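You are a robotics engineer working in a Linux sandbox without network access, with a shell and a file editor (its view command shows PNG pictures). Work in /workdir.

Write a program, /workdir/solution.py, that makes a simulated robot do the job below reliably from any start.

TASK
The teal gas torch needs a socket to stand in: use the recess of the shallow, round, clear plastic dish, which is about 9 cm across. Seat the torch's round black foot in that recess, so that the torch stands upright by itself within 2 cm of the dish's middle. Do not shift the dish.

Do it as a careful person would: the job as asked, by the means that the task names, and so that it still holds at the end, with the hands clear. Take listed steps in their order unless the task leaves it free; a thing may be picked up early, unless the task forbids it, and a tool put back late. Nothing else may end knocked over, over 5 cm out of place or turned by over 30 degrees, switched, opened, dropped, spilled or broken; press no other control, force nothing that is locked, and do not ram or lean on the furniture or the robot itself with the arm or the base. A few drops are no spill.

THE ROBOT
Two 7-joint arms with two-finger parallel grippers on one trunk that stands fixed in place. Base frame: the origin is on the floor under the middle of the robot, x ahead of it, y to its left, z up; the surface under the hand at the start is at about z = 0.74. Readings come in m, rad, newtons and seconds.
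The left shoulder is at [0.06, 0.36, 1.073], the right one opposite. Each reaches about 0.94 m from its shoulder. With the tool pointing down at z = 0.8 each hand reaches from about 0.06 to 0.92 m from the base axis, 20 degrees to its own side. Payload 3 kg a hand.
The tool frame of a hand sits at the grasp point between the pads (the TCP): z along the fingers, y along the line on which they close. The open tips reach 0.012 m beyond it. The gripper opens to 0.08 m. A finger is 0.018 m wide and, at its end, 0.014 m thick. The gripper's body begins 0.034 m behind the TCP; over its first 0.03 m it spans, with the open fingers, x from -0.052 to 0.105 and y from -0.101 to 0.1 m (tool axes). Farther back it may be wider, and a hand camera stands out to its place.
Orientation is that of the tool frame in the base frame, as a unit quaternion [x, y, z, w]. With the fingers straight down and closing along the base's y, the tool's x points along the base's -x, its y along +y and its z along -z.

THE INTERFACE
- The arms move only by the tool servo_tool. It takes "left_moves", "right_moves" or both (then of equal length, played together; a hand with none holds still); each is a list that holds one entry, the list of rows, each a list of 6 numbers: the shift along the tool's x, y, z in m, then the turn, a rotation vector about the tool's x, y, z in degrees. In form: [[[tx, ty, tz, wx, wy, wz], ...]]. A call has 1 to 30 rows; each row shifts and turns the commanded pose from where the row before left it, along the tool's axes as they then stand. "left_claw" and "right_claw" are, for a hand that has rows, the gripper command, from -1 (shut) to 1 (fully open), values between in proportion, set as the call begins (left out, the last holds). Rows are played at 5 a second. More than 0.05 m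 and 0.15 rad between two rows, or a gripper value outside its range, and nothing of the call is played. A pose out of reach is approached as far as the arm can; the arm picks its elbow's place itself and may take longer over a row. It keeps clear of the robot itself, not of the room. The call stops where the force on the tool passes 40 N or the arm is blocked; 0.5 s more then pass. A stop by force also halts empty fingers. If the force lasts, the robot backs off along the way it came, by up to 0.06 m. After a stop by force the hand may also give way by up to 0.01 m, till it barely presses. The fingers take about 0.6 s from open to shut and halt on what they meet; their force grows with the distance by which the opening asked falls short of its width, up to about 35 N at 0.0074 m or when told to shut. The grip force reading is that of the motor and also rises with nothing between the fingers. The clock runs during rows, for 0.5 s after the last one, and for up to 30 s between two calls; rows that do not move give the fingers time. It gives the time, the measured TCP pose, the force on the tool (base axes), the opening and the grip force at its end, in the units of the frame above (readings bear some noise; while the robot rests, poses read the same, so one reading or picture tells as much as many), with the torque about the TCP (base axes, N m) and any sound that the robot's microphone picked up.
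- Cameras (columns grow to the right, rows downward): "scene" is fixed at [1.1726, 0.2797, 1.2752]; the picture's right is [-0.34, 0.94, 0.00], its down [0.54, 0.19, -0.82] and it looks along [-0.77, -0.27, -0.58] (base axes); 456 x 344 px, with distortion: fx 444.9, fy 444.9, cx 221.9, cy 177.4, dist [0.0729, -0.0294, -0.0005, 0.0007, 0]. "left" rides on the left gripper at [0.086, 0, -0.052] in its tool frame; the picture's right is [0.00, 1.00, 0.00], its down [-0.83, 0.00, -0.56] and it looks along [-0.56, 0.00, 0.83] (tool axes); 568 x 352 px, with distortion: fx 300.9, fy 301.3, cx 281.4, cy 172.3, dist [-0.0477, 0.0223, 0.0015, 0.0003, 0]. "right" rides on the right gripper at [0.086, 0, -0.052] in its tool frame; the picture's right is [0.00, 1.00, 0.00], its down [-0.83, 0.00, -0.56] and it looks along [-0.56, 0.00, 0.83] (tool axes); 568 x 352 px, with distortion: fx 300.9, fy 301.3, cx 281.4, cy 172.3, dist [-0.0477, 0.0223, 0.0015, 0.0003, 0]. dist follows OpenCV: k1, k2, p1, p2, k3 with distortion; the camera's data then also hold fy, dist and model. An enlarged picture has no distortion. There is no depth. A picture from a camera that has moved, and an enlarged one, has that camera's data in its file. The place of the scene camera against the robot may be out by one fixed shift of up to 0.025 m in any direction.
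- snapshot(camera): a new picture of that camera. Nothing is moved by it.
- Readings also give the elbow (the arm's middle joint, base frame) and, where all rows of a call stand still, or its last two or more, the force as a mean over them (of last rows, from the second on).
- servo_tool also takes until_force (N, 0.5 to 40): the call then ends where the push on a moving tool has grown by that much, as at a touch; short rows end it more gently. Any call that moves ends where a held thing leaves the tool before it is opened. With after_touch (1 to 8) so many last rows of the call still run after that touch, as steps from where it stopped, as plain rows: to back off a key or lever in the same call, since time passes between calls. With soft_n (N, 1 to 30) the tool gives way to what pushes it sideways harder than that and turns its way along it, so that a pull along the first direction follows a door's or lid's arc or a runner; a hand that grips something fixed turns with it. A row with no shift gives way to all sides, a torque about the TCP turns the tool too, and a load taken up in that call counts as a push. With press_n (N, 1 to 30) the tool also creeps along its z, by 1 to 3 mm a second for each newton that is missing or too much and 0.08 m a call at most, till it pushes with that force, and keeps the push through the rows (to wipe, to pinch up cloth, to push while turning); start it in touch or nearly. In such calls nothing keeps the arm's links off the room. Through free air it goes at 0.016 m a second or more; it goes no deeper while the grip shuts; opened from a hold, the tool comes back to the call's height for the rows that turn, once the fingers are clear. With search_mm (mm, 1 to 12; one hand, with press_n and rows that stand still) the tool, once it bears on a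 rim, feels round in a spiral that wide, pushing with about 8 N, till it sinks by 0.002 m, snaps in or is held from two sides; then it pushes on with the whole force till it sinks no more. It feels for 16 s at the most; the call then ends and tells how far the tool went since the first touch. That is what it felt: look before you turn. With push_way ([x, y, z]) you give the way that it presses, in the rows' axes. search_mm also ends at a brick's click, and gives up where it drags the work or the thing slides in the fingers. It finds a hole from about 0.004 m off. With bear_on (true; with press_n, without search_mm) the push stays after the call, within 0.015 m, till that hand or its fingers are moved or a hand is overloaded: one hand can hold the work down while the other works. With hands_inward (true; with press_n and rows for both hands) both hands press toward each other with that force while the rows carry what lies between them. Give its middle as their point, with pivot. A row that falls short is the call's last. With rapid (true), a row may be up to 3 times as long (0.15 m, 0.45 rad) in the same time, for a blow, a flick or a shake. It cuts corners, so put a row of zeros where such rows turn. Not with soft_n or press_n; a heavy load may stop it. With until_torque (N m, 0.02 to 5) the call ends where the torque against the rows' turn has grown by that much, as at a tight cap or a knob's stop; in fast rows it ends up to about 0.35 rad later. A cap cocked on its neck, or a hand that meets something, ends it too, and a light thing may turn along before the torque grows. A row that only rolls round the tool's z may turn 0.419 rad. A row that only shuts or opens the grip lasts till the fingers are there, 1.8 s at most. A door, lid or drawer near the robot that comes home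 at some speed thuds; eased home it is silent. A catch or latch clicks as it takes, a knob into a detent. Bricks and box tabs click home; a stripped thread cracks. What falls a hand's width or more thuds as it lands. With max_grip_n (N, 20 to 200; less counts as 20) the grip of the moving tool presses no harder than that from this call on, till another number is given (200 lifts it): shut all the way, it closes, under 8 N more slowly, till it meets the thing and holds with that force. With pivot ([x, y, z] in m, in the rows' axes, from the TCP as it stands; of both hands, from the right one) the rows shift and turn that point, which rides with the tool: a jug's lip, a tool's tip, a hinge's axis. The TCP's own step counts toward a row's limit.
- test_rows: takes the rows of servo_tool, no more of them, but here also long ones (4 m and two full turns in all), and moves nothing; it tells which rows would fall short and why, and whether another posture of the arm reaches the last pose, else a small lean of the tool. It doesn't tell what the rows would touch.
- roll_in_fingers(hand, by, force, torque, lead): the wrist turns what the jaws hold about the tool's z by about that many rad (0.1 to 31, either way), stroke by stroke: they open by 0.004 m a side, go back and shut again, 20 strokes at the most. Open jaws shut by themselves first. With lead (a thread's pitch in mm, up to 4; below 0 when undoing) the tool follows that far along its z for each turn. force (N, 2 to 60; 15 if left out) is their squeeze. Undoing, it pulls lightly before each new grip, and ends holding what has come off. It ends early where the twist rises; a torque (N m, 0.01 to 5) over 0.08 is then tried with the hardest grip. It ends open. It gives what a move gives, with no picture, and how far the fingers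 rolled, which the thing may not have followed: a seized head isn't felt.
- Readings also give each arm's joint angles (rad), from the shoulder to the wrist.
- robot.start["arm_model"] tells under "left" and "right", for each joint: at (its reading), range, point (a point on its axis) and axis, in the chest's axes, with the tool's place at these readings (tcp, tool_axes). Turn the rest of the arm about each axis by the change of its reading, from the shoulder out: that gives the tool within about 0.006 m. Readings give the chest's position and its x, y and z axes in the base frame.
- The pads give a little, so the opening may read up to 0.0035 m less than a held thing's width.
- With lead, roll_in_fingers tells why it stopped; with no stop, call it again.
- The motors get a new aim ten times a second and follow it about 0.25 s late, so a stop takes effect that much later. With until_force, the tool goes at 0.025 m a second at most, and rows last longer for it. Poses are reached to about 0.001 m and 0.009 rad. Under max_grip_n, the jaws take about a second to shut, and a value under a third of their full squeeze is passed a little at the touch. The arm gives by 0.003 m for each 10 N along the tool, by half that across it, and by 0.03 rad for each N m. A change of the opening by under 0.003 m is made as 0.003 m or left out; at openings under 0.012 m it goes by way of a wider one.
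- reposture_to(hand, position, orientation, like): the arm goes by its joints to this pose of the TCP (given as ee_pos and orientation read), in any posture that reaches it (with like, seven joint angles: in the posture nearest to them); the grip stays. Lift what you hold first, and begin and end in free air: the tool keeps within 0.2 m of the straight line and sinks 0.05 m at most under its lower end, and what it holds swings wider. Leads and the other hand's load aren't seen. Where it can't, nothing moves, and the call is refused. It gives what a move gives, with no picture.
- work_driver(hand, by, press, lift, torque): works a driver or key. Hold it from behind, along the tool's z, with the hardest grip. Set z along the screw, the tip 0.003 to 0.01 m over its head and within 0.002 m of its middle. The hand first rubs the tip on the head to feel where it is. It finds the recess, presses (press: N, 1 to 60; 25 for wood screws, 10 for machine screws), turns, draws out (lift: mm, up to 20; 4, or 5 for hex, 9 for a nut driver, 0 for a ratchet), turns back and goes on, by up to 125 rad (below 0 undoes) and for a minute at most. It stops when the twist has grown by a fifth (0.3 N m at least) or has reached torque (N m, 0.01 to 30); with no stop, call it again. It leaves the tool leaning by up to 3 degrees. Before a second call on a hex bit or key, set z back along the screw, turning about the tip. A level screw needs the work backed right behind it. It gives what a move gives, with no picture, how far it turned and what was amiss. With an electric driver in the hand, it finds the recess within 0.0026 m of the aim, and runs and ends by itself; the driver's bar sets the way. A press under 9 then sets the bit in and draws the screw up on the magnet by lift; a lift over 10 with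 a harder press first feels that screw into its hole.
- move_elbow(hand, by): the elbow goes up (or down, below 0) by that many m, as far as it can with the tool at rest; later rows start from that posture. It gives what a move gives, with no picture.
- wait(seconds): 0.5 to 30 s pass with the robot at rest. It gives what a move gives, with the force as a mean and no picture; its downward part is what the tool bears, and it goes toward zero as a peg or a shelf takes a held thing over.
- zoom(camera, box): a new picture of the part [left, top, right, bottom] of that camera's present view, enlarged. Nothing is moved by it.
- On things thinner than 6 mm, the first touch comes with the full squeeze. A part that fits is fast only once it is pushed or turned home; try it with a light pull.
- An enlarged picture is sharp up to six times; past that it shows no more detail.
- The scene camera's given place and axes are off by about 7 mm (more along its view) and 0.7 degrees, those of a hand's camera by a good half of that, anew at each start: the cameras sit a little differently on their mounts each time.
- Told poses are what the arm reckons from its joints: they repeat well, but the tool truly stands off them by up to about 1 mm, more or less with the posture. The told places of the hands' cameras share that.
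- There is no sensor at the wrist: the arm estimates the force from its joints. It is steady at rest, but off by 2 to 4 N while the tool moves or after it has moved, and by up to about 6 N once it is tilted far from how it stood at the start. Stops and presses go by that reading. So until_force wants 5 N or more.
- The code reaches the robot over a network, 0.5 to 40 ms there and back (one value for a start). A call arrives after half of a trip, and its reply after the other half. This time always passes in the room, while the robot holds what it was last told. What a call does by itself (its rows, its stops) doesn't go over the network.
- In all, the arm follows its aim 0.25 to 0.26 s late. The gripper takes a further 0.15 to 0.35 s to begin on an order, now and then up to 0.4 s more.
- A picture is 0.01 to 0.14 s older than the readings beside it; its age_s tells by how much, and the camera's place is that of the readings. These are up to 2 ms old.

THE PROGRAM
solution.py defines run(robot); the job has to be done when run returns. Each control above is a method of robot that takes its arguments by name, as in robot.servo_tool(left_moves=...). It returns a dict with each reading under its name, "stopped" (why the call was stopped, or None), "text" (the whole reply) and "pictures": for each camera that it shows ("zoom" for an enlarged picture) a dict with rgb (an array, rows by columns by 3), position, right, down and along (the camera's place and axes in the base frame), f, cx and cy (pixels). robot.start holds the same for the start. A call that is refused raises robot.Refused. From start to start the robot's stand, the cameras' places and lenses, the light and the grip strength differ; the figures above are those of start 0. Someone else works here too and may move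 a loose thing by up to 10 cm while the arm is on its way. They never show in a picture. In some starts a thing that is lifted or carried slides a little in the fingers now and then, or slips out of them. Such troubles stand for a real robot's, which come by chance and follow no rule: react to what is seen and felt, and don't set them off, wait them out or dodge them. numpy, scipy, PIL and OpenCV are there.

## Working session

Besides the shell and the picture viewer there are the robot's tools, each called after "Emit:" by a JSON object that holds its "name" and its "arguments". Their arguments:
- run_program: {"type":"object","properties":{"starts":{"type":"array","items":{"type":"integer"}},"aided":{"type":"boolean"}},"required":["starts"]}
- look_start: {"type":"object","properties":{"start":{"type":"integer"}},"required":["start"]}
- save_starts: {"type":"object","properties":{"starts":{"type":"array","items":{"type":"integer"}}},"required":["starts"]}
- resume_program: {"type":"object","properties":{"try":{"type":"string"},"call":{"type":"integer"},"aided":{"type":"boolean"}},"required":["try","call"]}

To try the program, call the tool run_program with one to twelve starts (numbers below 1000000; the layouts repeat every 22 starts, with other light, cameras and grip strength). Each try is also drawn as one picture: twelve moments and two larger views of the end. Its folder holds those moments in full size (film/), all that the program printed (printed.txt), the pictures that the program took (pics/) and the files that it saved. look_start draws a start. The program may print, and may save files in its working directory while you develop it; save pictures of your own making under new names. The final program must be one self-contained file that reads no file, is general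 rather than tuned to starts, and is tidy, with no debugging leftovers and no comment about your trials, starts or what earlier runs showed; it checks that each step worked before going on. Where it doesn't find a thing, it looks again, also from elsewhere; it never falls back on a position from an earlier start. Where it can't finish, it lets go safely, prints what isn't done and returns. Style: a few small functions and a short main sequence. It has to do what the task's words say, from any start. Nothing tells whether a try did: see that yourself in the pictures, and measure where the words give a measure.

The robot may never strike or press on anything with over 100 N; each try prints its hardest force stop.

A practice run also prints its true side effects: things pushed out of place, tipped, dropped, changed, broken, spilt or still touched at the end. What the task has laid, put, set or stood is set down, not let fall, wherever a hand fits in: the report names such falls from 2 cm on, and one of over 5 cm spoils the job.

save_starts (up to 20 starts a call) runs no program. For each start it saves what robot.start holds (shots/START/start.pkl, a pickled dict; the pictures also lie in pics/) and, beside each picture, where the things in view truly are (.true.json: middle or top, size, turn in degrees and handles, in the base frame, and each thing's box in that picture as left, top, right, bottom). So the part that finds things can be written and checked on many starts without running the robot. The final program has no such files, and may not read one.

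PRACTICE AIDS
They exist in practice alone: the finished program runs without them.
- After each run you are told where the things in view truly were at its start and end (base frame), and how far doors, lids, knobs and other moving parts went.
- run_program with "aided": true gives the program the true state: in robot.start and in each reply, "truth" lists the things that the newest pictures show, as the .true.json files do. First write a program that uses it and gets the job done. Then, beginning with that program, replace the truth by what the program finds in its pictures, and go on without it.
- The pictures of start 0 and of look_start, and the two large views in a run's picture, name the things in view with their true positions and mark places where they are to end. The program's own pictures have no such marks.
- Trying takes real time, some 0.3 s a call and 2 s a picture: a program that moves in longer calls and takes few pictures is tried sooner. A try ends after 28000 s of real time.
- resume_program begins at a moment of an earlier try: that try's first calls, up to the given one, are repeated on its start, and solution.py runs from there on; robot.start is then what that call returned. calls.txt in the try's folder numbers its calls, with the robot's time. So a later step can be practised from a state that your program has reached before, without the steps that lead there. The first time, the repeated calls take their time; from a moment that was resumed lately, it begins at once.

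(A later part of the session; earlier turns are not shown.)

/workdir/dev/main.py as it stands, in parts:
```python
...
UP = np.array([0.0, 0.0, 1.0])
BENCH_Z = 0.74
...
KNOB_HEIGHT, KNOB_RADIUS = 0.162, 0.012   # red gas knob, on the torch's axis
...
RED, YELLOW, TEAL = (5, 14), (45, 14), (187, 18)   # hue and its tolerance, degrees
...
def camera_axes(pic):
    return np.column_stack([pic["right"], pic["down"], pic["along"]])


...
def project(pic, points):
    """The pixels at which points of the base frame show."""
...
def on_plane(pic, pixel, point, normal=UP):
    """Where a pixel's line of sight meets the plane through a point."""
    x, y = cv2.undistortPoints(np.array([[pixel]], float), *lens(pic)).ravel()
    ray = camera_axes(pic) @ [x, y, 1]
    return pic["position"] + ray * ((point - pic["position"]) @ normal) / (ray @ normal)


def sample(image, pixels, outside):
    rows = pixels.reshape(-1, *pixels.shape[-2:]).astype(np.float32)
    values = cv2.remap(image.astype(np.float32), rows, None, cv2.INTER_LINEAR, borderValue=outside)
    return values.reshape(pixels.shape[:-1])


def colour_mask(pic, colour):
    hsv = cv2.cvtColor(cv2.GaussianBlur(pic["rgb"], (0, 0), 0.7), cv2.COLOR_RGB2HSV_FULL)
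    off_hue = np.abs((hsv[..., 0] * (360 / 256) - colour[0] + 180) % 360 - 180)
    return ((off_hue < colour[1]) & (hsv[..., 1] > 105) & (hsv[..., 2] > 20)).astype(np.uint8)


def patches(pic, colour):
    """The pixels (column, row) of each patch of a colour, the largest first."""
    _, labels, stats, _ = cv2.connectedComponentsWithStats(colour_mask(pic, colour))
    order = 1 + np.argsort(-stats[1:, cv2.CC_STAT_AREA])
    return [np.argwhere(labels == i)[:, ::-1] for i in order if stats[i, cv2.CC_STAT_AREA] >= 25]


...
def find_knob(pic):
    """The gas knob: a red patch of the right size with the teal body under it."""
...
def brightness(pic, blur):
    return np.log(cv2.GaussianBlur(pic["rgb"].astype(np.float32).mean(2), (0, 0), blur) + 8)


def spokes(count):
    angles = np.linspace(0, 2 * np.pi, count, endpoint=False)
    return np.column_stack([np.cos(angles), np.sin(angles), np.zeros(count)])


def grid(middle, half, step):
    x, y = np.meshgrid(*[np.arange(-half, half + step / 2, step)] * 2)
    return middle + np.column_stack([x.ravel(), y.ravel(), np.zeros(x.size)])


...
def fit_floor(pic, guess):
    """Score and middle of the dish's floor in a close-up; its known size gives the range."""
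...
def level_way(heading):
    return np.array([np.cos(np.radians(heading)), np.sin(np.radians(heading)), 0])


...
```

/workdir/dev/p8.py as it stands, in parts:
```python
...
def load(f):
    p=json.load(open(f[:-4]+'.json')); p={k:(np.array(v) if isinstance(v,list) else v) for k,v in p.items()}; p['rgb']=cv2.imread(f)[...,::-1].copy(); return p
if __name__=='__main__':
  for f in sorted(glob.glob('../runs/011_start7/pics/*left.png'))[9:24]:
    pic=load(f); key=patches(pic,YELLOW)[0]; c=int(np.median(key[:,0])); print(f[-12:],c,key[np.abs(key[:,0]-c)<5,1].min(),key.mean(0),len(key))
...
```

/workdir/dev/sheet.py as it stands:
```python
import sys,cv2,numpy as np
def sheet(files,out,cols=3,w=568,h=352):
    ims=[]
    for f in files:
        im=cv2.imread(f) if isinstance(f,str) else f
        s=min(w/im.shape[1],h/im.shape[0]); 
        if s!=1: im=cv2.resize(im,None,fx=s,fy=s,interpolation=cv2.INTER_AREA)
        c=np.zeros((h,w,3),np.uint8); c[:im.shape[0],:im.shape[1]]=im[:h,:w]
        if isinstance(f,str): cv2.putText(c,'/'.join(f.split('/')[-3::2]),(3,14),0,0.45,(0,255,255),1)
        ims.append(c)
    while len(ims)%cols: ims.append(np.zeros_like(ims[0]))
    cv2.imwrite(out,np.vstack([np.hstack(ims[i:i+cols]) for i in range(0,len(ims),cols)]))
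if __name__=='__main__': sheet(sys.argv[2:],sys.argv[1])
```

View /workdir/dev/s.png

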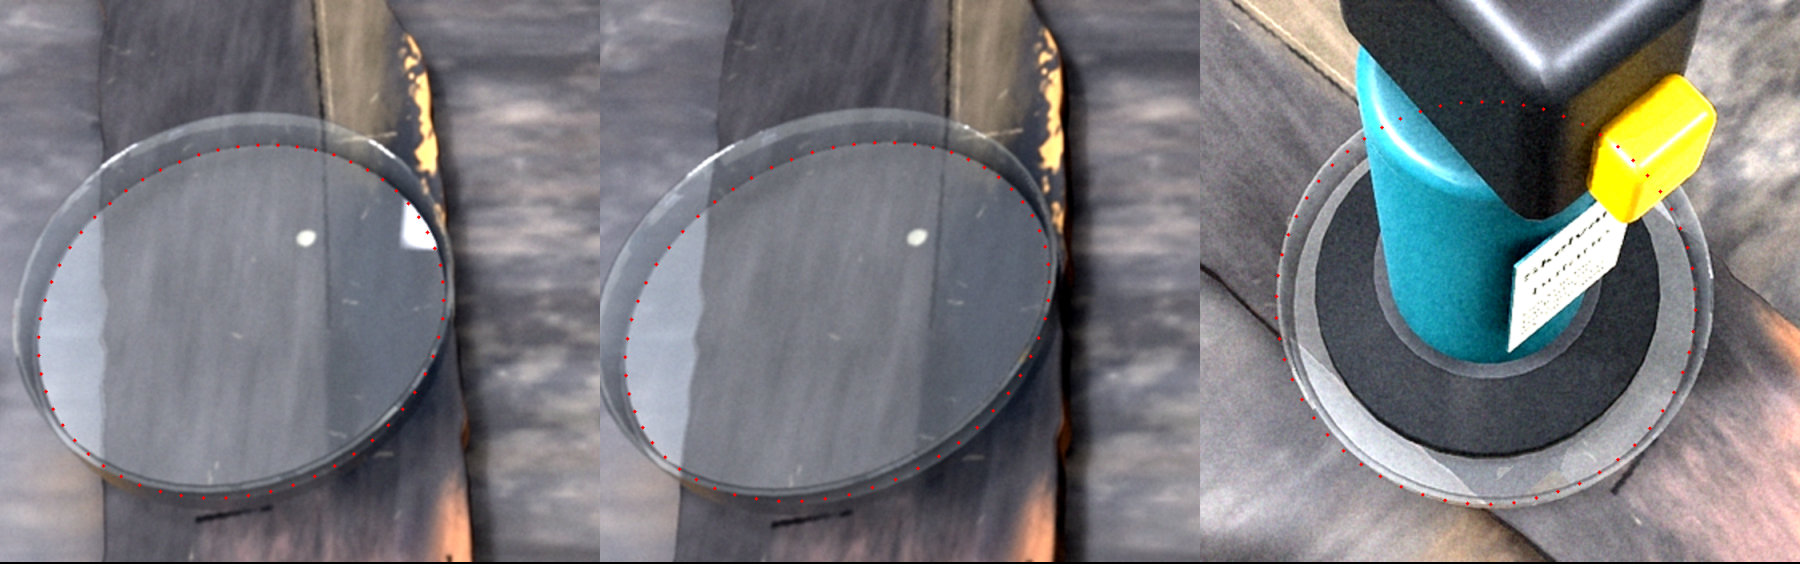

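```bash
cd /workdir/dev; nproc; cat > ds.py <<'E'
from p8 import *
import re
# surveys: lists of (left pic, zoom pic, logged fit) for hand views
out=[]
for d in sorted(glob.glob('../runs/01[134]_*')):
    fs=sorted(glob.glob(d+'/pics/*.png')); cur=[]; 
    for i,f in enumerate(fs):
        if f.endswith('left.png') and i+1<len(fs) and fs[i+1].endswith('zoom.png') and int(f[-12:-9])>0:
            j=i+1
            while j+1<len(fs) and fs[j+1].endswith('zoom.png'): j+=1
            cur.append((f,fs[j]))
            if len(cur)==4: out.append(cur); cur=[]
D=[]
for cur in out:
    P=[(load(a),load(b)) for a,b in cur]; K=[find_knob(p) for p,_ in P]
    D.append((cur[0][0][8:-18]+cur[0][0][-13:-9],P,K))
pickle.dump(D,open('ds.pkl','wb')); print(len(D))
T=np.array([[0.799,0.106],[0.8345,0.071],[0.870,0.0355]])
acc=0;n=0
rs=np.arange(0.0415,0.0471,0.0003); hs=np.arange(-0.004,0.0131,0.001)
for name,P,K in D[:40]:
    for p,z in P[1:3]:
        c0=on_plane(z,(z['rgb'].shape[1]/2,z['rgb'].shape[0]/2),0.75*UP); s,c=fit_floor(z,c0)
        if s>0.88:
            im=brightness(z,1.2); M=np.zeros((len(hs),len(rs)))
            for a,h in enumerate(hs):
                for b,r in enumerate(rs):
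                    i,o=(sample(im,project(z,(c+h*UP)[None,None]+(r+e)*spokes(120)),np.nan) for e in(-0.0006,0.0006)); M[a,b]=np.nan_to_num(np.tanh((i-o)/0.05)).mean()
            acc=acc+M; n+=1
print(n); print('     ',np.round(rs*1000,1)-40)
for h,row in zip(hs,acc/n): print('%4.0f'%(h*1000),' '.join('%4.0f'%(v*100) for v in row))
E
python ds.py
```

```text
2
53
40
      [1.5 1.8 2.1 2.4 2.7 3.  3.3 3.6 3.9 4.2 4.5 4.8 5.1 5.4 5.7 6.  6.3 6.6 6.9]
  -4   30   37   41   40   37   37   47   57   60   51   26    3  -14  -23  -30  -36  -41  -42  -42
  -3   36   51   62   57   45   42   53   60   53   31   12   -8  -23  -32  -38  -41  -42  -43  -41
  -2   49   70   80   75   60   48   51   46   28   12   -5  -20  -28  -33  -37  -40  -42  -42  -37
  -1   73   89   93   87   67   49   32   16    6   -7  -15  -20  -25  -31  -36  -40  -42  -38  -32
   0   90   95   95   90   66   23   -1   -0   -6  -14  -16  -17  -21  -29  -36  -40  -37  -31  -25
   1   91   95   92   81   37   -4  -14   -6  -12  -14  -14  -13  -18  -28  -34  -36  -31  -24  -15
   2   84   84   77   54   20  -12  -19  -14  -14  -12  -12  -10  -16  -26  -31  -28  -23  -12   -9
   3   70   69   52   38   18  -14  -24  -23  -15  -11  -11   -8  -13  -22  -21  -15   -7   -6   -6
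   4   58   44   35   32   17  -18  -31  -31  -17  -14  -12   -8   -7   -6   -0    3    2    2    1
   5   38   33   30   26   13  -22  -39  -41  -25  -17  -10   -4    9   22   22   18   14    9    2
   6   26   29   29   23    6  -29  -49  -51  -33  -17   -4   15   42   48   41   29   17    7   -2
   7   17   22   23   17    0  -35  -58  -58  -38  -10   20   57   68   61   46   30   13   -1  -11
   8    9   12   13    9   -7  -35  -58  -60  -37   19   62   75   75   66   43   18    1   -8  -14
   9    4    5    3   -3  -14  -29  -45  -43  -10   50   75   78   71   56   30    6   -6  -11  -13
  10   -1   -1   -3   -8  -14  -20  -27   -8   22   60   67   65   58   40   18    2   -4   -9  -12
  11   -3   -2   -1   -4   -7   -8    1   13   30   56   57   48   38   28   15    4   -2   -6   -9
  12   -1    1    4    2    3   12   13   13   25   46   49   36   26   20   13    5   -0   -3   -6
  13    3    4    4    9   17   18   13   12   20   34   38   30   24   18   10    3   -0   -2   -5
```

```bash
cd /workdir/dev; cat > p9.py <<'E'
from p8 import *
import main,time,sys
D=pickle.load(open('ds.pkl','rb'))
T=np.array([[0.799,0.106],[0.8343,0.071],[0.870,0.0355]]); KN=np.array([[0.713,-0.006],[0.748,-0.041],[0.7833,-0.076]])
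def score(pic,image,centres,gap,count,edges,soft=0.05):
    tot=0
    for r,h,w in edges:
        i,o=(sample(image,project(pic,centres[:,None]+h*UP+(r+e)*spokes(count)),np.nan) for e in(-gap,gap))
        tot=tot+w*np.nan_to_num(np.tanh((i-o)/soft)).mean(1)
    return tot/sum(abs(e[2]) for e in edges)
F,RO,RI=(0.0421,0,1),(0.0448,0.0085,1),(0.0434,0.008,-1)
def make(edges,levels,soft):
    def fit(pic,c):
        im=brightness(pic,1.2)
        for half,step,st,ns,gap,n in levels:
            C=np.concatenate([grid(c+s*(c-pic['position']),half,step) for s in np.linspace(-st,st,ns)])
            S=score(pic,im,C,gap,n,edges,soft); c=C[S.argmax()]
        return S.max(),c
    return fit
LV=[(0.012,0.001,0.06,7,0.001,36),(0.0012,0.0003,0.02,7,0.0006,90),(0.0003,0.0001,0.006,7,0.0005,120)]
V={'old':fit_floor,'F+RO':make([F,RO],LV,0.05),'F+RO soft':make([F,RO],LV,0.12),'3 soft':make([F,RO,RI],LV,0.12)}
def bundle(S):
    def res(x):
        out=[x[:3]/0.004,x[3:6]/0.007]
        for R,c,K,Dd in S:
            for j,d in enumerate((K-c,Dd-c)):
                d=Rotation.from_rotvec(R@x[3:6]).apply(d); u=d/np.linalg.norm(d); e=x[6+3*j:9+3*j]-c-R@x[:3]
                out.append(np.cross(e,u)/(0.0003,0.0005)[j])
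                if j: out.append([(e-d)@u/0.0015])
        return np.concatenate(out)
    r=least_squares(res,np.r_[np.zeros(6),S[0][2],S[0][3]]); return r.x,np.abs(r.fun[6:]).max()
if __name__=='__main__':
  for vn in sys.argv[1:]:
    fit=V[vn]; rng=np.random.default_rng(0); R={0:[],1:[]}; t=time.time()
    for name,P,K in D:
        S=[];sc=[]
        for (p,z),k in zip(P,K):
            g=on_plane(z,(z['rgb'].shape[1]/2,z['rgb'].shape[0]/2),0.75*UP)+[*rng.uniform(-.003,.003,2),0]
            s,c=fit(z,g); S.append((camera_axes(p),p['position'],k,c)); sc.append(s)
        x,e=bundle(S); i=np.linalg.norm(T-x[9:11],axis=1).argmin(); seated=int(np.linalg.norm(x[6:8]-x[9:11])<0.02)
        ed=(x[9:11]-T[i])*1000; ek=(x[6:8]-KN[i])*1000; h=level_way(-45)[:2]; l=level_way(45)[:2]
        if name.startswith('014') and int(name[-3:])>30: ed=ek=np.zeros(2)*np.nan
        R[seated].append([e,min(sc),(ed-ek)@h if not seated else ed@h,ed@l,(x[8]-x[11])*1000,x[11]*1000])
    print(vn,'%.2fs'%((time.time()-t)/len(D)/4))
    for k,r in R.items():
        r=np.array(r); print('  seated',k,len(r),'res',np.round(np.sort(r[:,0])[[len(r)//2,-3,-2,-1]],1),'score min %.2f med %.2f'%(r[:,1].min(),np.median(r[:,1])),'mean',np.nanmean(r[:,2:],0),'sd',np.nanstd(r[:,2:],0),'max',np.nanmax(np.abs(r[:,2:4]),0))
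E
python p9.py old F+RO > o1.txt & python p9.py 'F+RO soft' '3 soft' > o2.txt; wait; cat o1.txt o2.txt
```

```text
Traceback (most recent call last):
  File "/workdir/dev/p9.py", line 40, in <module>
    x,e=bundle(S); i=np.linalg.norm(T-x[9:11],axis=1).argmin(); seated=int(np.linalg.norm(x[6:8]-x[9:11])<0.02)
        ~~~~~~^^^
  File "/workdir/dev/p9.py", line 31, in bundle
    r=least_squares(res,np.r_[np.zeros(6),S[0][2],S[0][3]]); return r.x,np.abs(r.fun[6:]).max()
  File "/workdir/dev/p9.py", line 26, in res
    for j,d in enumerate((K-c,Dd-c)):
                          ~^~
TypeError: unsupported operand type(s) for -: 'NoneType' and 'float'
Traceback (most recent call last):
  File "/workdir/dev/p9.py", line 40, in <module>
    x,e=bundle(S); i=np.linalg.norm(T-x[9:11],axis=1).argmin(); seated=int(np.linalg.norm(x[6:8]-x[9:11])<0.02)
        ~~~~~~^^^
  File "/workdir/dev/p9.py", line 31, in bundle
    r=least_squares(res,np.r_[np.zeros(6),S[0][2],S[0][3]]); return r.x,np.abs(r.fun[6:]).max()
  File "/workdir/dev/p9.py", line 26, in res
    for j,d in enumerate((K-c,Dd-c)):
                          ~^~
TypeError: unsupported operand type(s) for -: 'NoneType' and 'float'
```

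```bash
cd /workdir/dev; cat > s5.py <<'E'
from p8 import *
from sheet import sheet
D=pickle.load(open('ds.pkl','rb')); ims=[]
for name,P,K in D:
    miss=[i for i,k in enumerate(K) if k is None]
    if miss: print(name,miss,end='; '); ims.append(P[miss[0]][0]['rgb'][...,::-1].copy())
ims=ims[:4]+[p['rgb'][...,::-1].copy() for p,_ in D[1][1]]
sheet(ims,'s.png',cols=4,w=426,h=264)
E
python s5.py
```

```text
013_start105/068 [3]; 
```

View /workdir/dev/s.png

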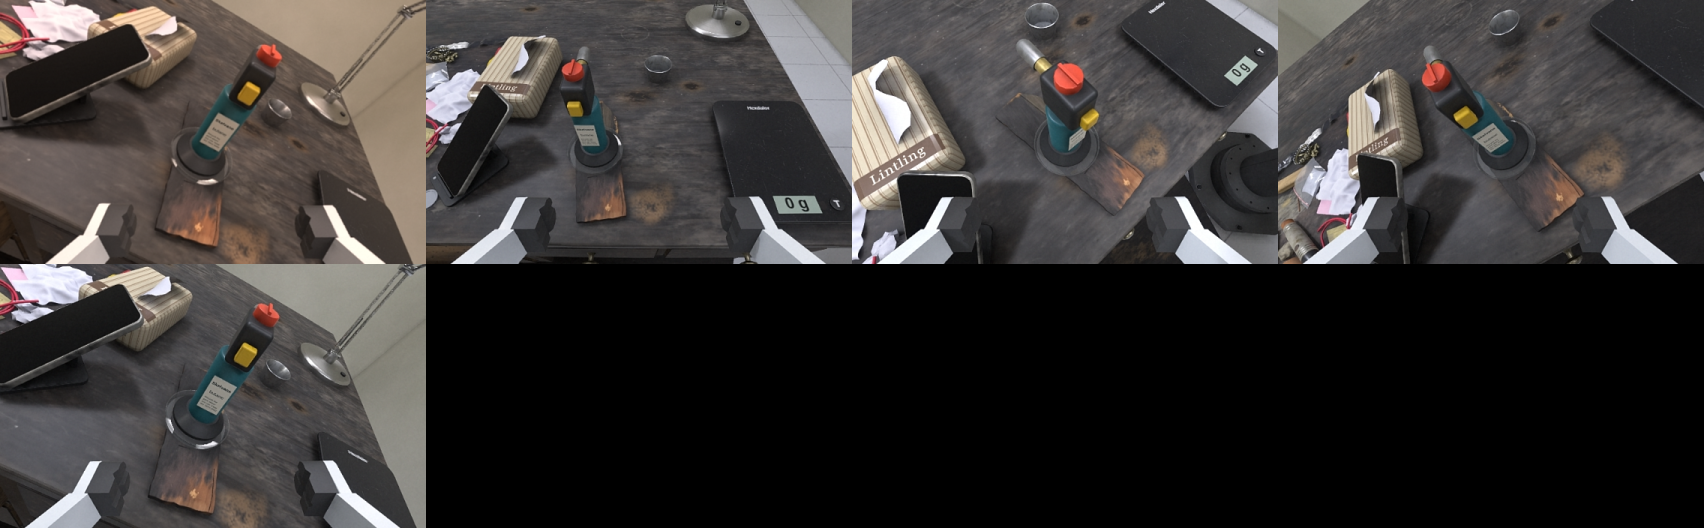

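```bash
cd /workdir/dev; cat > p10.py <<'E'
from p8 import *
D=pickle.load(open('ds.pkl','rb')); R=[];C={}
def hsv(pic): 
    h=cv2.cvtColor(cv2.GaussianBlur(pic['rgb'],(0,0),0.7),cv2.COLOR_RGB2HSV_FULL).astype(float); h[...,0]*=360/256; return h
for name,P,K in D:
    k0=np.mean([k for k in K[:3] if k is not None],0)
    for i,(pic,_) in enumerate(P):
        teal=cv2.dilate(colour_mask(pic,TEAL),np.ones((9,9))); u=project(pic,k0)
        patch=min(patches(pic,RED),key=lambda p:np.linalg.norm(p.mean(0)-u))
        knob=on_plane(pic,patch.mean(0),(BENCH_Z+KNOB_HEIGHT)*UP)
        size=np.sqrt(len(patch)/np.pi)/pic['f']*((knob-pic['position'])@pic['along'])/KNOB_RADIUS
        body=knob-np.outer(np.linspace(0.055,0.14,20),UP)
        wide=sample(teal,project(pic,body[:,None]+0.02*spokes(12)),0).mean()
        R.append([i,size,sample(teal,project(pic,body),0).mean(),wide])
        if K[i] is None: print(name,R[-1])
        H=hsv(pic)
        for nm,col,pt in (('red',(5,22),k0),('yel',(45,22),k0+[-0.019,0.019,-0.03]),('teal',(187,35),k0-0.08*UP)):
            u=project(pic,pt).astype(int); r=8 if nm!='teal' else 25; w=H[max(0,u[1]-r):u[1]+r,u[0]-r:u[0]+r].reshape(-1,3); off=(w[:,0]-col[0]+180)%360-180; m=(abs(off)<col[1])&(w[:,1]>70)
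            if m.sum()>20: C.setdefault(nm,[]).append([np.median(off[m])+col[0],np.percentile(w[m,1],20),np.median(w[m,2])])
R=np.array(R); np.set_printoptions(precision=2)
for i in range(4): r=R[R[:,0]==i]; print(i,r[:,1:].min(0),r[:,1:].max(0))
for k,v in C.items(): print(k,len(v),np.min(v,0),np.median(v,0),np.max(v,0))
for d in sorted(glob.glob('../runs/01[134]_*')):
    for f in sorted(glob.glob(d+'/pics/*left.png'))[8:14]:
        pic=load(f); p=patches(pic,YELLOW)
        if p and len(p[0])>8000:
            H=hsv(pic); c=int(np.median(p[0][:,0])); t=p[0][:,1].min()
            print(d[-3:],H[t+35:t+45,c-20:c+20].reshape(-1,3).mean(0).round(),H[t+85:t+105,c-20:c+20].reshape(-1,3).mean(0).round(),end=' | '); break
E
python p10.py
```

```text
013_start105/068 [3, np.float64(0.995349462757811), np.float32(0.0024902343), np.float32(0.51486814)]
0 [0.91 0.25 0.48] [1.12 0.82 0.82]
1 [0.92 0.45 0.33] [1.13 0.95 0.73]
2 [0.89 0.3  0.54] [1.13 0.45 0.79]
3 [0.75 0.   0.51] [1.12 0.96 0.76]
red 212 [  5.62 110.4   63.  ] [  7.03 161.   180.  ] [  8.44 196.   248.  ]
yel 210 [38.67 77.2  40.  ] [ 45. 183. 130.] [ 49.22 208.   169.  ]
teal 212 [180.  83.  51.] [189.84 113.    68.  ] [194.06 134.    91.  ]
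rt0 [ 46. 191. 158.] [ 45. 175. 148.] | rt5 [ 46. 197. 164.] [ 44. 178. 157.] | rt7 [ 49. 209. 189.] [ 45. 145. 148.] | 100 [ 45. 177. 206.] [ 45. 174. 156.] | 101 [ 48. 188. 179.] [ 73. 150. 142.] | 102 [ 45. 189. 193.] [ 44. 179. 154.] | 103 [ 44. 197. 160.] [ 44. 181. 152.] | 104 [ 45. 198. 165.] [ 44. 180. 146.] | 105 [ 41. 226. 141.] [ 38. 177. 165.] | 106 [ 46. 196. 163.] [ 45. 179. 157.] | 107 [ 46. 188. 156.] [ 45. 174. 150.] | 108 [ 48. 215. 164.] [ 44. 140. 138.] | 109 [ 50. 180. 153.] [ 49. 163. 145.] | 110 [ 45. 177. 160.] [ 44. 182. 131.] | 111 [ 47. 191. 171.] [ 46. 172. 165.] | t14 [ 47. 185. 162.] [ 46. 171. 159.] | t15 [ 46. 180. 160.] [ 45. 175. 123.] | t16 [ 45. 191. 169.] [ 65. 155. 136.] | t17 [ 44. 184. 223.] [ 43. 182. 181.] | t18 [ 49. 218. 152.] [ 45. 146. 117.] | t19 [ 45. 195. 168.] [ 43. 182. 152.] | 
```

```bash
cd /workdir; cat dev/main.py
```

```text
"""Stand the teal gas torch in the recess of the clear dish.

The left hand measures torch and dish with its camera, takes the torch by its body with level
fingers, carries it low over the rim and sets it down by feel. It then measures both again, and
repeats the move until the torch is seen to be seated.
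"""
from collections import namedtuple

import cv2
import numpy as np
from scipy.optimize import least_squares
from scipy.spatial.transform import Rotation

UP = np.array([0.0, 0.0, 1.0])
BENCH_Z = 0.74

# The things (m). Heights on the torch count from its sole.
KNOB_HEIGHT, KNOB_RADIUS = 0.162, 0.012   # red gas knob, on the torch's axis
KEY_HEIGHT, KEY_REACH = 0.133, 0.035      # yellow igniter key, on the side of the head
HEAD_RADIUS, BODY_WIDTH, FOOT_RADIUS = 0.022, 0.040, 0.036
FLOOR_RADIUS, RIM_RADIUS = 0.0421, 0.0445
RED, YELLOW, TEAL = (5, 14), (45, 14), (187, 18)   # hue and its tolerance, degrees

# The robot (m, degrees).
CAMERA_PLACE, CAMERA_SIGHT = np.array([0.086, 0, -0.052]), np.array([-0.56, 0, 0.83])
RIGHT_HAND_PARK = np.array([0.42, -0.33, 1.05])
CAMERA_UP_POSTURE = [-0.3, 0.9, 0.7, 1.8, 2.2, 0.6, -0.2]
EASY_HEADING = -45   # level fingers, camera up: the left wrist has most room pointing this way
VIEWS = [(0, 70, 0, 0.33), (-40, 55, 0, 0.27), (-15, 62, 25, 0.27), (10, 80, -25, 0.27)]
SEARCH_SPOTS = [(0.75, 0.0), (0.75, 0.25), (0.75, -0.15)]

# The move (m, degrees).
GRIP_HEIGHT, GRIP_TILT, GRIP_DEPTH = 0.074, 85, 0.003
STANDOFF, CARRY_HEIGHT, CARRY_STEP, MAX_SLIDE = 0.09, 0.022, 0.015, 0.012
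ATTEMPTS = 10

Layout = namedtuple("Layout", "knob key dish")
Hold = namedtuple("Hold", "axes ahead key_over_sole")


class Setback(Exception):
    """A step did not work out."""


# ---------------------------------------------------------------- pictures

def camera_axes(pic):
    return np.column_stack([pic["right"], pic["down"], pic["along"]])


def lens(pic):
    matrix = [[pic["f"], 0, pic["cx"]], [0, pic.get("fy", pic["f"]), pic["cy"]], [0, 0, 1]]
    return np.array(matrix, float), np.array(pic.get("dist", np.zeros(5)), float)


def project(pic, points):
    """The pixels at which points of the base frame show."""
    local = (points - pic["position"]) @ camera_axes(pic)
    x, y = (np.clip(local[..., i] / np.maximum(local[..., 2], 1e-3), -1.5, 1.5) for i in (0, 1))
    matrix, (k1, k2, p1, p2, k3) = lens(pic)
    r2 = x * x + y * y
    gain = 1 + r2 * (k1 + r2 * (k2 + r2 * k3))
    bent = [x * gain + 2 * p1 * x * y + p2 * (r2 + 2 * x * x),
            y * gain + 2 * p2 * x * y + p1 * (r2 + 2 * y * y)]
    return np.stack(bent, -1) * np.diag(matrix)[:2] + matrix[:2, 2]


def on_plane(pic, pixel, point, normal=UP):
    """Where a pixel's line of sight meets the plane through a point."""
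    x, y = cv2.undistortPoints(np.array([[pixel]], float), *lens(pic)).ravel()
    ray = camera_axes(pic) @ [x, y, 1]
    return pic["position"] + ray * ((point - pic["position"]) @ normal) / (ray @ normal)


def sample(image, pixels, outside):
    rows = pixels.reshape(-1, *pixels.shape[-2:]).astype(np.float32)
    values = cv2.remap(image.astype(np.float32), rows, None, cv2.INTER_LINEAR, borderValue=outside)
    return values.reshape(pixels.shape[:-1])


def colour_mask(pic, colour):
    hsv = cv2.cvtColor(cv2.GaussianBlur(pic["rgb"], (0, 0), 0.7), cv2.COLOR_RGB2HSV_FULL)
    off_hue = np.abs((hsv[..., 0] * (360 / 256) - colour[0] + 180) % 360 - 180)
    return ((off_hue < colour[1]) & (hsv[..., 1] > 105) & (hsv[..., 2] > 20)).astype(np.uint8)


def patches(pic, colour):
    """The pixels (column, row) of each patch of a colour, the largest first."""
    _, labels, stats, _ = cv2.connectedComponentsWithStats(colour_mask(pic, colour))
    order = 1 + np.argsort(-stats[1:, cv2.CC_STAT_AREA])
    return [np.argwhere(labels == i)[:, ::-1] for i in order if stats[i, cv2.CC_STAT_AREA] >= 25]


def is_cut_off(pic, patch):
    return patch.min() < 1 or (patch.max(0) > np.array(pic["rgb"].shape[1::-1]) - 2).any()


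def snapshot(robot, camera):
    return robot.snapshot(camera=camera)["pictures"][camera]


def close_up(robot, camera, pic, point, radius=0.06):
    """An enlarged picture round a point, or None if that is out of view."""
    middle, size = project(pic, point), np.array(pic["rgb"].shape[1::-1])
    if (middle < 0).any() or (middle > size).any():
        return None
    half = pic["f"] * radius / np.linalg.norm(point - pic["position"])
    box = [*np.maximum(middle - half, 0), *np.minimum(middle + half, size)]
    return robot.zoom(camera=camera, box=[int(edge) for edge in box])["pictures"]["zoom"]


# ---------------------------------------------------------------- finding the things

def find_knob(pic):
    """The gas knob: a red patch of the right size with the teal body under it."""
    teal = cv2.dilate(colour_mask(pic, TEAL), np.ones((9, 9)))
    best, best_share = None, 0.15
    for patch in patches(pic, RED):
        knob = on_plane(pic, patch.mean(0), (BENCH_Z + KNOB_HEIGHT) * UP)
        size = np.sqrt(len(patch) / np.pi) / pic["f"] * ((knob - pic["position"]) @ pic["along"])
        body = knob - np.outer(np.linspace(0.055, 0.14, 20), UP)
        share = sample(teal, project(pic, body), 0).mean()
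        if 0.6 < size / KNOB_RADIUS < 1.5 and share > best_share and not is_cut_off(pic, patch):
            best, best_share = knob, share
    return best


def find_key(pic, knob):
    """The igniter key: a yellow patch just under the knob."""
    for patch in patches(pic, YELLOW):
        key = on_plane(pic, patch.mean(0), knob - (KNOB_HEIGHT - KEY_HEIGHT) * UP)
        if np.linalg.norm((key - knob)[:2]) < KEY_REACH + 0.01:
            return key
    return None


def brightness(pic, blur):
    return np.log(cv2.GaussianBlur(pic["rgb"].astype(np.float32).mean(2), (0, 0), blur) + 8)


def spokes(count):
    angles = np.linspace(0, 2 * np.pi, count, endpoint=False)
    return np.column_stack([np.cos(angles), np.sin(angles), np.zeros(count)])


def grid(middle, half, step):
    x, y = np.meshgrid(*[np.arange(-half, half + step / 2, step)] * 2)
    return middle + np.column_stack([x.ravel(), y.ravel(), np.zeros(x.size)])


def disc_score(pic, image, centres, gap, count):
    """How well the dish's floor, a faintly paler disc, fits at each centre (1 at best)."""
    inside, outside = (sample(image, project(pic, centres[:, None] + radius * spokes(count)), np.nan)
                       for radius in (FLOOR_RADIUS - gap, FLOOR_RADIUS + gap))
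    return np.nan_to_num(np.tanh((inside - outside) / 0.05)).mean(1)


def fit_floor(pic, guess):
    """Score and middle of the dish's floor in a close-up; its known size gives the range."""
    image, ways = brightness(pic, 1.2), spokes(120)
    centres = np.concatenate([grid(guess + stretch * (guess - pic["position"]), 0.01, 0.001)
                              for stretch in np.linspace(-0.06, 0.06, 9)])
    centre = centres[disc_score(pic, image, centres, 0.001, 48).argmax()]
    radii = FLOOR_RADIUS + np.linspace(-0.0015, 0.0015, 31)
    for _ in range(2):
        profiles = sample(image, project(pic, centre + radii[:, None] * ways[:, None]), np.nan)
        fall = np.nan_to_num(profiles[:, :-2] - profiles[:, 2:])
        edge = (centre + ways * radii[1:-1][fall.argmax(1), None])[fall.max(1) > 0.008, :2]
        if len(edge) < 20:
            return 0, centre
        x, y, radius = least_squares(lambda c: np.linalg.norm(edge - c[:2], axis=1) - c[2],
                                     [*centre[:2], FLOOR_RADIUS], loss="cauchy", f_scale=0.0002).x
        centre = pic["position"] + ([x, y, centre[2]] - pic["position"]) * FLOOR_RADIUS / radius
    return disc_score(pic, image, centre[None], 0.0006, 120)[0], centre


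def dish_guesses(pic, around):
    """The places on the bench that look most like the dish, the likeliest first."""
    centres = grid(np.array([*around[:2], BENCH_Z + 0.01]), 0.25, 0.0028)
    scores = disc_score(pic, brightness(pic, 0.7), centres, 0.002, 40)
    for _ in range(5):
        best = centres[scores.argmax()]
        yield best
        scores[np.linalg.norm(centres - best, axis=1) < 0.02] = -1


def find_dish(robot, camera, pic, around, last_seen=None):
    """The middle of the dish's floor, borne out by a close-up."""
    for guesses in ([] if last_seen is None else [last_seen], dish_guesses(pic, around)):
        for guess in guesses:
            zoomed = close_up(robot, camera, pic, guess)
            score, centre = (0, None) if zoomed is None else fit_floor(zoomed, guess)
            if score > (0.45 if guess is last_seen else 0.62):
                return centre
    return None


def triangulate(sightings):
    """The layout, and the error of the camera's mount, that best explain all sightings."""
    scatter = Layout(knob=0.0003, key=0.002, dish=0.0005)

    def misfit(unknowns):
        shift, turn, layout = unknowns[:3], unknowns[3:6], unknowns[6:].reshape(3, 3)
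        terms = [shift / 0.004, turn / 0.007]
        for place, axes, seen in sightings:
            for name, thing, point, spread in zip(Layout._fields, layout, seen, scatter):
                if point is not None:
                    sight = Rotation.from_rotvec(axes @ turn).apply(point - place)
                    way, offset = sight / np.linalg.norm(sight), thing - place - axes @ shift
                    terms.append(np.cross(offset, way) / spread)
                    if name == "dish":
                        terms.append([(offset - sight) @ way / 0.0015])
        return np.concatenate(terms)

    start = []
    for name in Layout._fields:
        points = [getattr(seen, name) for _, _, seen in sightings if getattr(seen, name) is not None]
        if len(points) < 3:
            raise Setback(f"the {name} was not seen from enough sides")
        start.extend(np.mean(points, axis=0))
    fit = least_squares(misfit, [0] * 6 + start)
    if np.abs(fit.fun).max() > 6:
        raise Setback("the views do not agree with each other")
    return Layout(*fit.x[6:].reshape(3, 3)), fit.x[:6]


# ---------------------------------------------------------------- the hands

def level_way(heading):
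    return np.array([np.cos(np.radians(heading)), np.sin(np.radians(heading)), 0])


def tool_axes(heading, tilt, roll=0):
    """Fingers tilted from straight down toward a heading; with no roll the camera is on top."""
    return Rotation.from_euler("ZYZ", [heading, 180 - tilt, 180 + roll], degrees=True).as_matrix()


class Hand:
    """One arm with its newest reading."""

    def __init__(self, robot, side):
        self.robot, self.side, self.reading = robot, side, robot.start
        self.mount_error = np.zeros(6)

    @property
    def place(self):
        return np.array(self.reading[self.side + "_ee_pos"])

    @property
    def axes(self):
        return Rotation.from_quat(self.reading[self.side + "_orientation"]).as_matrix()

    def play(self, rows, **options):
        self.reading = self.robot.servo_tool(**{self.side + "_moves": [rows]}, **options)

    def move(self, place, axes, step=0.03, **options):
        """Go in a straight line; tell whether the hand got there."""
        way, turn = place - self.place, Rotation.from_matrix(self.axes.T @ axes).as_rotvec()
        count = int(max(np.linalg.norm(way) / step, np.linalg.norm(turn) / 0.12)) + 1
        rows = [[*map(float, Rotation.from_rotvec(-turn * i / count).apply(self.axes.T @ way) / count),
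                 *map(float, np.degrees(turn) / count)] for i in range(count)]
        for first in range(0, count, 30):
            self.play(rows[first:first + 30], **options)
            if self.reading["stopped"]:
                return False
        off_angle = Rotation.from_matrix(self.axes.T @ axes).magnitude()
        return np.linalg.norm(self.place - place) < 0.004 and off_angle < 0.04

    def reach(self, place, axes, step=0.03):
        if not self.move(place, axes, step):
            raise Setback(f"the {self.side} hand was stopped or fell short")

    def swing(self, place, axes):
        """Go by the joints, into the posture that lets the fingers lie level, camera up."""
        self.reading = self.robot.reposture_to(
            hand=self.side, position=place.tolist(),
            orientation=Rotation.from_matrix(axes).as_quat().tolist(), like=CAMERA_UP_POSTURE)

    def claw(self, command):
        """Set the gripper; gives the opening."""
        self.play([[0] * 6] * 5, **{self.side + "_claw": command})
        return self.reading[self.side + "_width"]

    def look(self):
        """A picture from the hand's camera, corrected for the error of its mount."""
        pic = dict(snapshot(self.robot, self.side))
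        turn = Rotation.from_rotvec(self.axes @ self.mount_error[3:])
        pic["right"], pic["down"], pic["along"] = turn.apply(camera_axes(pic).T)
        pic["position"] = pic["position"] + self.axes @ self.mount_error[:3]
        return pic


# ---------------------------------------------------------------- the steps

def rough_place(robot, attempt):
    """Where to look first: at the torch if a camera shows it, else at each part of the bench."""
    for camera in ("left", "scene", "right"):
        knob = find_knob(snapshot(robot, camera))
        if knob is not None:
            return knob
    return np.array(SEARCH_SPOTS[attempt % len(SEARCH_SPOTS)])


def view_pose(aim, swing, tilt, roll, distance):
    axes = tool_axes(EASY_HEADING + swing, tilt, roll)
    middle = np.array([*aim[:2], BENCH_Z + 0.06])
    return middle - axes @ (CAMERA_PLACE + distance * CAMERA_SIGHT), axes


def survey(hand, aim, dish):
    """Measure torch and dish from several sides."""
    sightings = []
    for view in VIEWS:
        hand.move(*view_pose(aim, *view))
        pic = snapshot(hand.robot, hand.side)
        knob = find_knob(pic)
        seen = Layout(knob, None if knob is None else find_key(pic, knob),
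                      find_dish(hand.robot, hand.side, pic, aim, dish))
        sightings.append((pic["position"], hand.axes, seen))
        dish = dish if seen.dish is None else seen.dish
        if knob is not None and dish is not None:
            aim = (knob + dish) / 2
    layout, hand.mount_error = triangulate(sightings)
    return layout


def is_seated(layout):
    """The knob is plumb over the dish's middle, as high as with the sole flat on the floor."""
    offset = layout.knob - layout.dish - KNOB_HEIGHT * UP
    return np.linalg.norm(offset[:2]) < 0.007 and abs(offset[2]) < 0.004


def is_clear(point, dish):
    """The torch's foot, standing under this point, does not touch the dish."""
    return np.linalg.norm((point - dish)[:2]) > FOOT_RADIUS + RIM_RADIUS + 0.005


def dish_from_afar(robot, dish):
    """Where the fixed camera sees the dish, or None if its view is not clear."""
    pic = snapshot(robot, "scene")
    seen = find_dish(robot, "scene", pic, dish)
    return None if seen is None else on_plane(pic, project(pic, seen), dish)


def key_top(hand, pic, ahead):
    """Height of the key's upper edge on the torch in the hand."""
    key = next(iter(patches(pic, YELLOW)), [])
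    if len(key) < 1500:
        raise Setback("the torch is not in the hand")
    level = pic["rgb"][key[:, 1], key[:, 0], 0]
    key = key[level > np.median(level) / 2]   # leaves out the key's dim glow on the head
    column = np.median(key[:, 0])
    row = key[np.abs(key[:, 0] - column) < 5, 1].min()
    return on_plane(pic, (column, row), hand.place + (GRIP_DEPTH - HEAD_RADIUS) * ahead, ahead)[2]


def sole_z(hand, hold):
    """Height of the held torch's sole: by the key, or by the knob once that has sunk into view."""
    pic = hand.look()
    knob = next(iter(patches(pic, RED)), [])
    if len(knob) < 1500 or is_cut_off(pic, knob):
        return key_top(hand, pic, hold.ahead) - hold.key_over_sole
    axis = hand.place + GRIP_DEPTH * hold.ahead
    return on_plane(pic, knob.mean(0), axis, hold.ahead)[2] - KNOB_HEIGHT


def take(hand, layout):
    """Close the fingers on the torch's body from the key's side, watching that it stays put."""
    facing = np.degrees(np.arctan2(*(layout.knob - layout.key)[1::-1]))
    heading = np.clip(EASY_HEADING, facing - 20, facing + 20)
    axes, ahead = tool_axes(heading, GRIP_TILT), level_way(heading)
    sole = layout.knob - KNOB_HEIGHT * UP
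    place = sole + GRIP_HEIGHT * UP - GRIP_DEPTH * ahead
    hand.reach(place - STANDOFF * ahead + 0.05 * UP, axes)
    for gap in (STANDOFF, STANDOFF / 2, STANDOFF / 5):
        hand.reach(place - gap * ahead, axes, step=0.015)
        pic = hand.look()
        seen = [on_plane(pic, patch.mean(0), layout.key, ahead) for patch in patches(pic, YELLOW)]
        if not any(np.linalg.norm(key - layout.key) < 0.007 for key in seen):
            raise Setback("the torch is no longer where it was seen")
    hand.reach(place, axes, step=0.01)
    if abs(hand.claw(-1) - BODY_WIDTH) > 0.005:
        raise Setback("the fingers did not close on the torch's body")
    return Hold(axes, ahead, key_top(hand, hand.look(), ahead) - sole[2])


def carry(hand, hold, goal, height):
    """Lift the sole to a height and bring it over the goal, making up for small slides."""
    start, end = hand.place[:2], (goal - GRIP_DEPTH * hold.ahead)[:2]
    first_grip = None
    for x, y in np.linspace(start, end, int(np.linalg.norm(end - start) / CARRY_STEP) + 2):
        grip = hand.place[2] - sole_z(hand, hold)
        first_grip = first_grip or grip
        if grip > first_grip + MAX_SLIDE:
            raise Setback("the torch slipped in the fingers")
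        hand.reach(np.array([x, y, height + grip]), hold.axes, step=0.012)


def lower(hand, hold, level, goal=None):
    """Lower the torch by feel; tell whether its sole came to rest at that level."""
    x, y, _ = hand.place if goal is None else goal - GRIP_DEPTH * hold.ahead
    for _ in range(2):
        hand.move(np.array([x, y, level + GRIP_HEIGHT - 0.006]), hold.axes, 0.003, until_force=7)
        if abs(sole_z(hand, hold) - level) < 0.0045:
            return True
    return False


def put_back(hand, hold, home, dish):
    """Stand the torch on the bench again: on the spot if that is free, else where it stood."""
    if is_clear(hand.place, dish) and lower(hand, hold, home[2]):
        return
    try:
        carry(hand, hold, home, dish[2] + CARRY_HEIGHT)
    finally:
        lower(hand, hold, home[2])


def move_torch(hand, layout, home):
    """Bring the torch into the dish; after a setback, stand it on the bench and let go."""
    before = dish_from_afar(hand.robot, layout.dish)
    hold = take(hand, layout)
    try:
        if not is_clear(layout.knob, layout.dish):
            raise Setback("the torch stood on the dish's rim")
        carry(hand, hold, layout.dish, layout.dish[2] + CARRY_HEIGHT)
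        now = None if before is None else dish_from_afar(hand.robot, layout.dish)
        if now is not None and np.linalg.norm(now - before) > 0.005:
            raise Setback("the dish is no longer where it was seen")
        if not lower(hand, hold, layout.dish[2], layout.dish):
            raise Setback("the foot did not come to rest on the dish's floor")
    except Setback:
        put_back(hand, hold, home, layout.dish)
        raise


def let_go(hand):
    """Open the fingers and draw them back level, clear of the torch."""
    hand.claw(1)
    ahead = hand.axes[:, 2] * [1, 1, 0]
    hand.move(hand.place - STANDOFF * ahead, hand.axes, step=0.015)


def run(robot):
    hand = Hand(robot, "left")
    Hand(robot, "right").move(RIGHT_HAND_PARK, tool_axes(0, 0, 180))
    aim = dish = home = None
    for attempt in range(ATTEMPTS + 1):
        try:
            if aim is None:
                aim = rough_place(robot, attempt)
                place, axes = view_pose(aim, *VIEWS[0])
                hand.swing(place + 0.08 * UP, axes)
            around, aim = aim, None
            layout = survey(hand, around, dish)
            aim, dish = (layout.knob + layout.dish) / 2, layout.dish
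            if is_seated(layout):
                print("Done: the torch stands in the dish.")
                return
            if home is None or is_clear(layout.knob, dish):
                home = layout.knob - KNOB_HEIGHT * UP
            if attempt < ATTEMPTS:
                try:
                    move_torch(hand, layout, home)
                finally:
                    let_go(hand)
        except (Setback, robot.Refused) as trouble:
            print(f"Attempt {attempt + 1}: {trouble}.")
    print("Not done: the torch was not seen to stand in the dish.")
```

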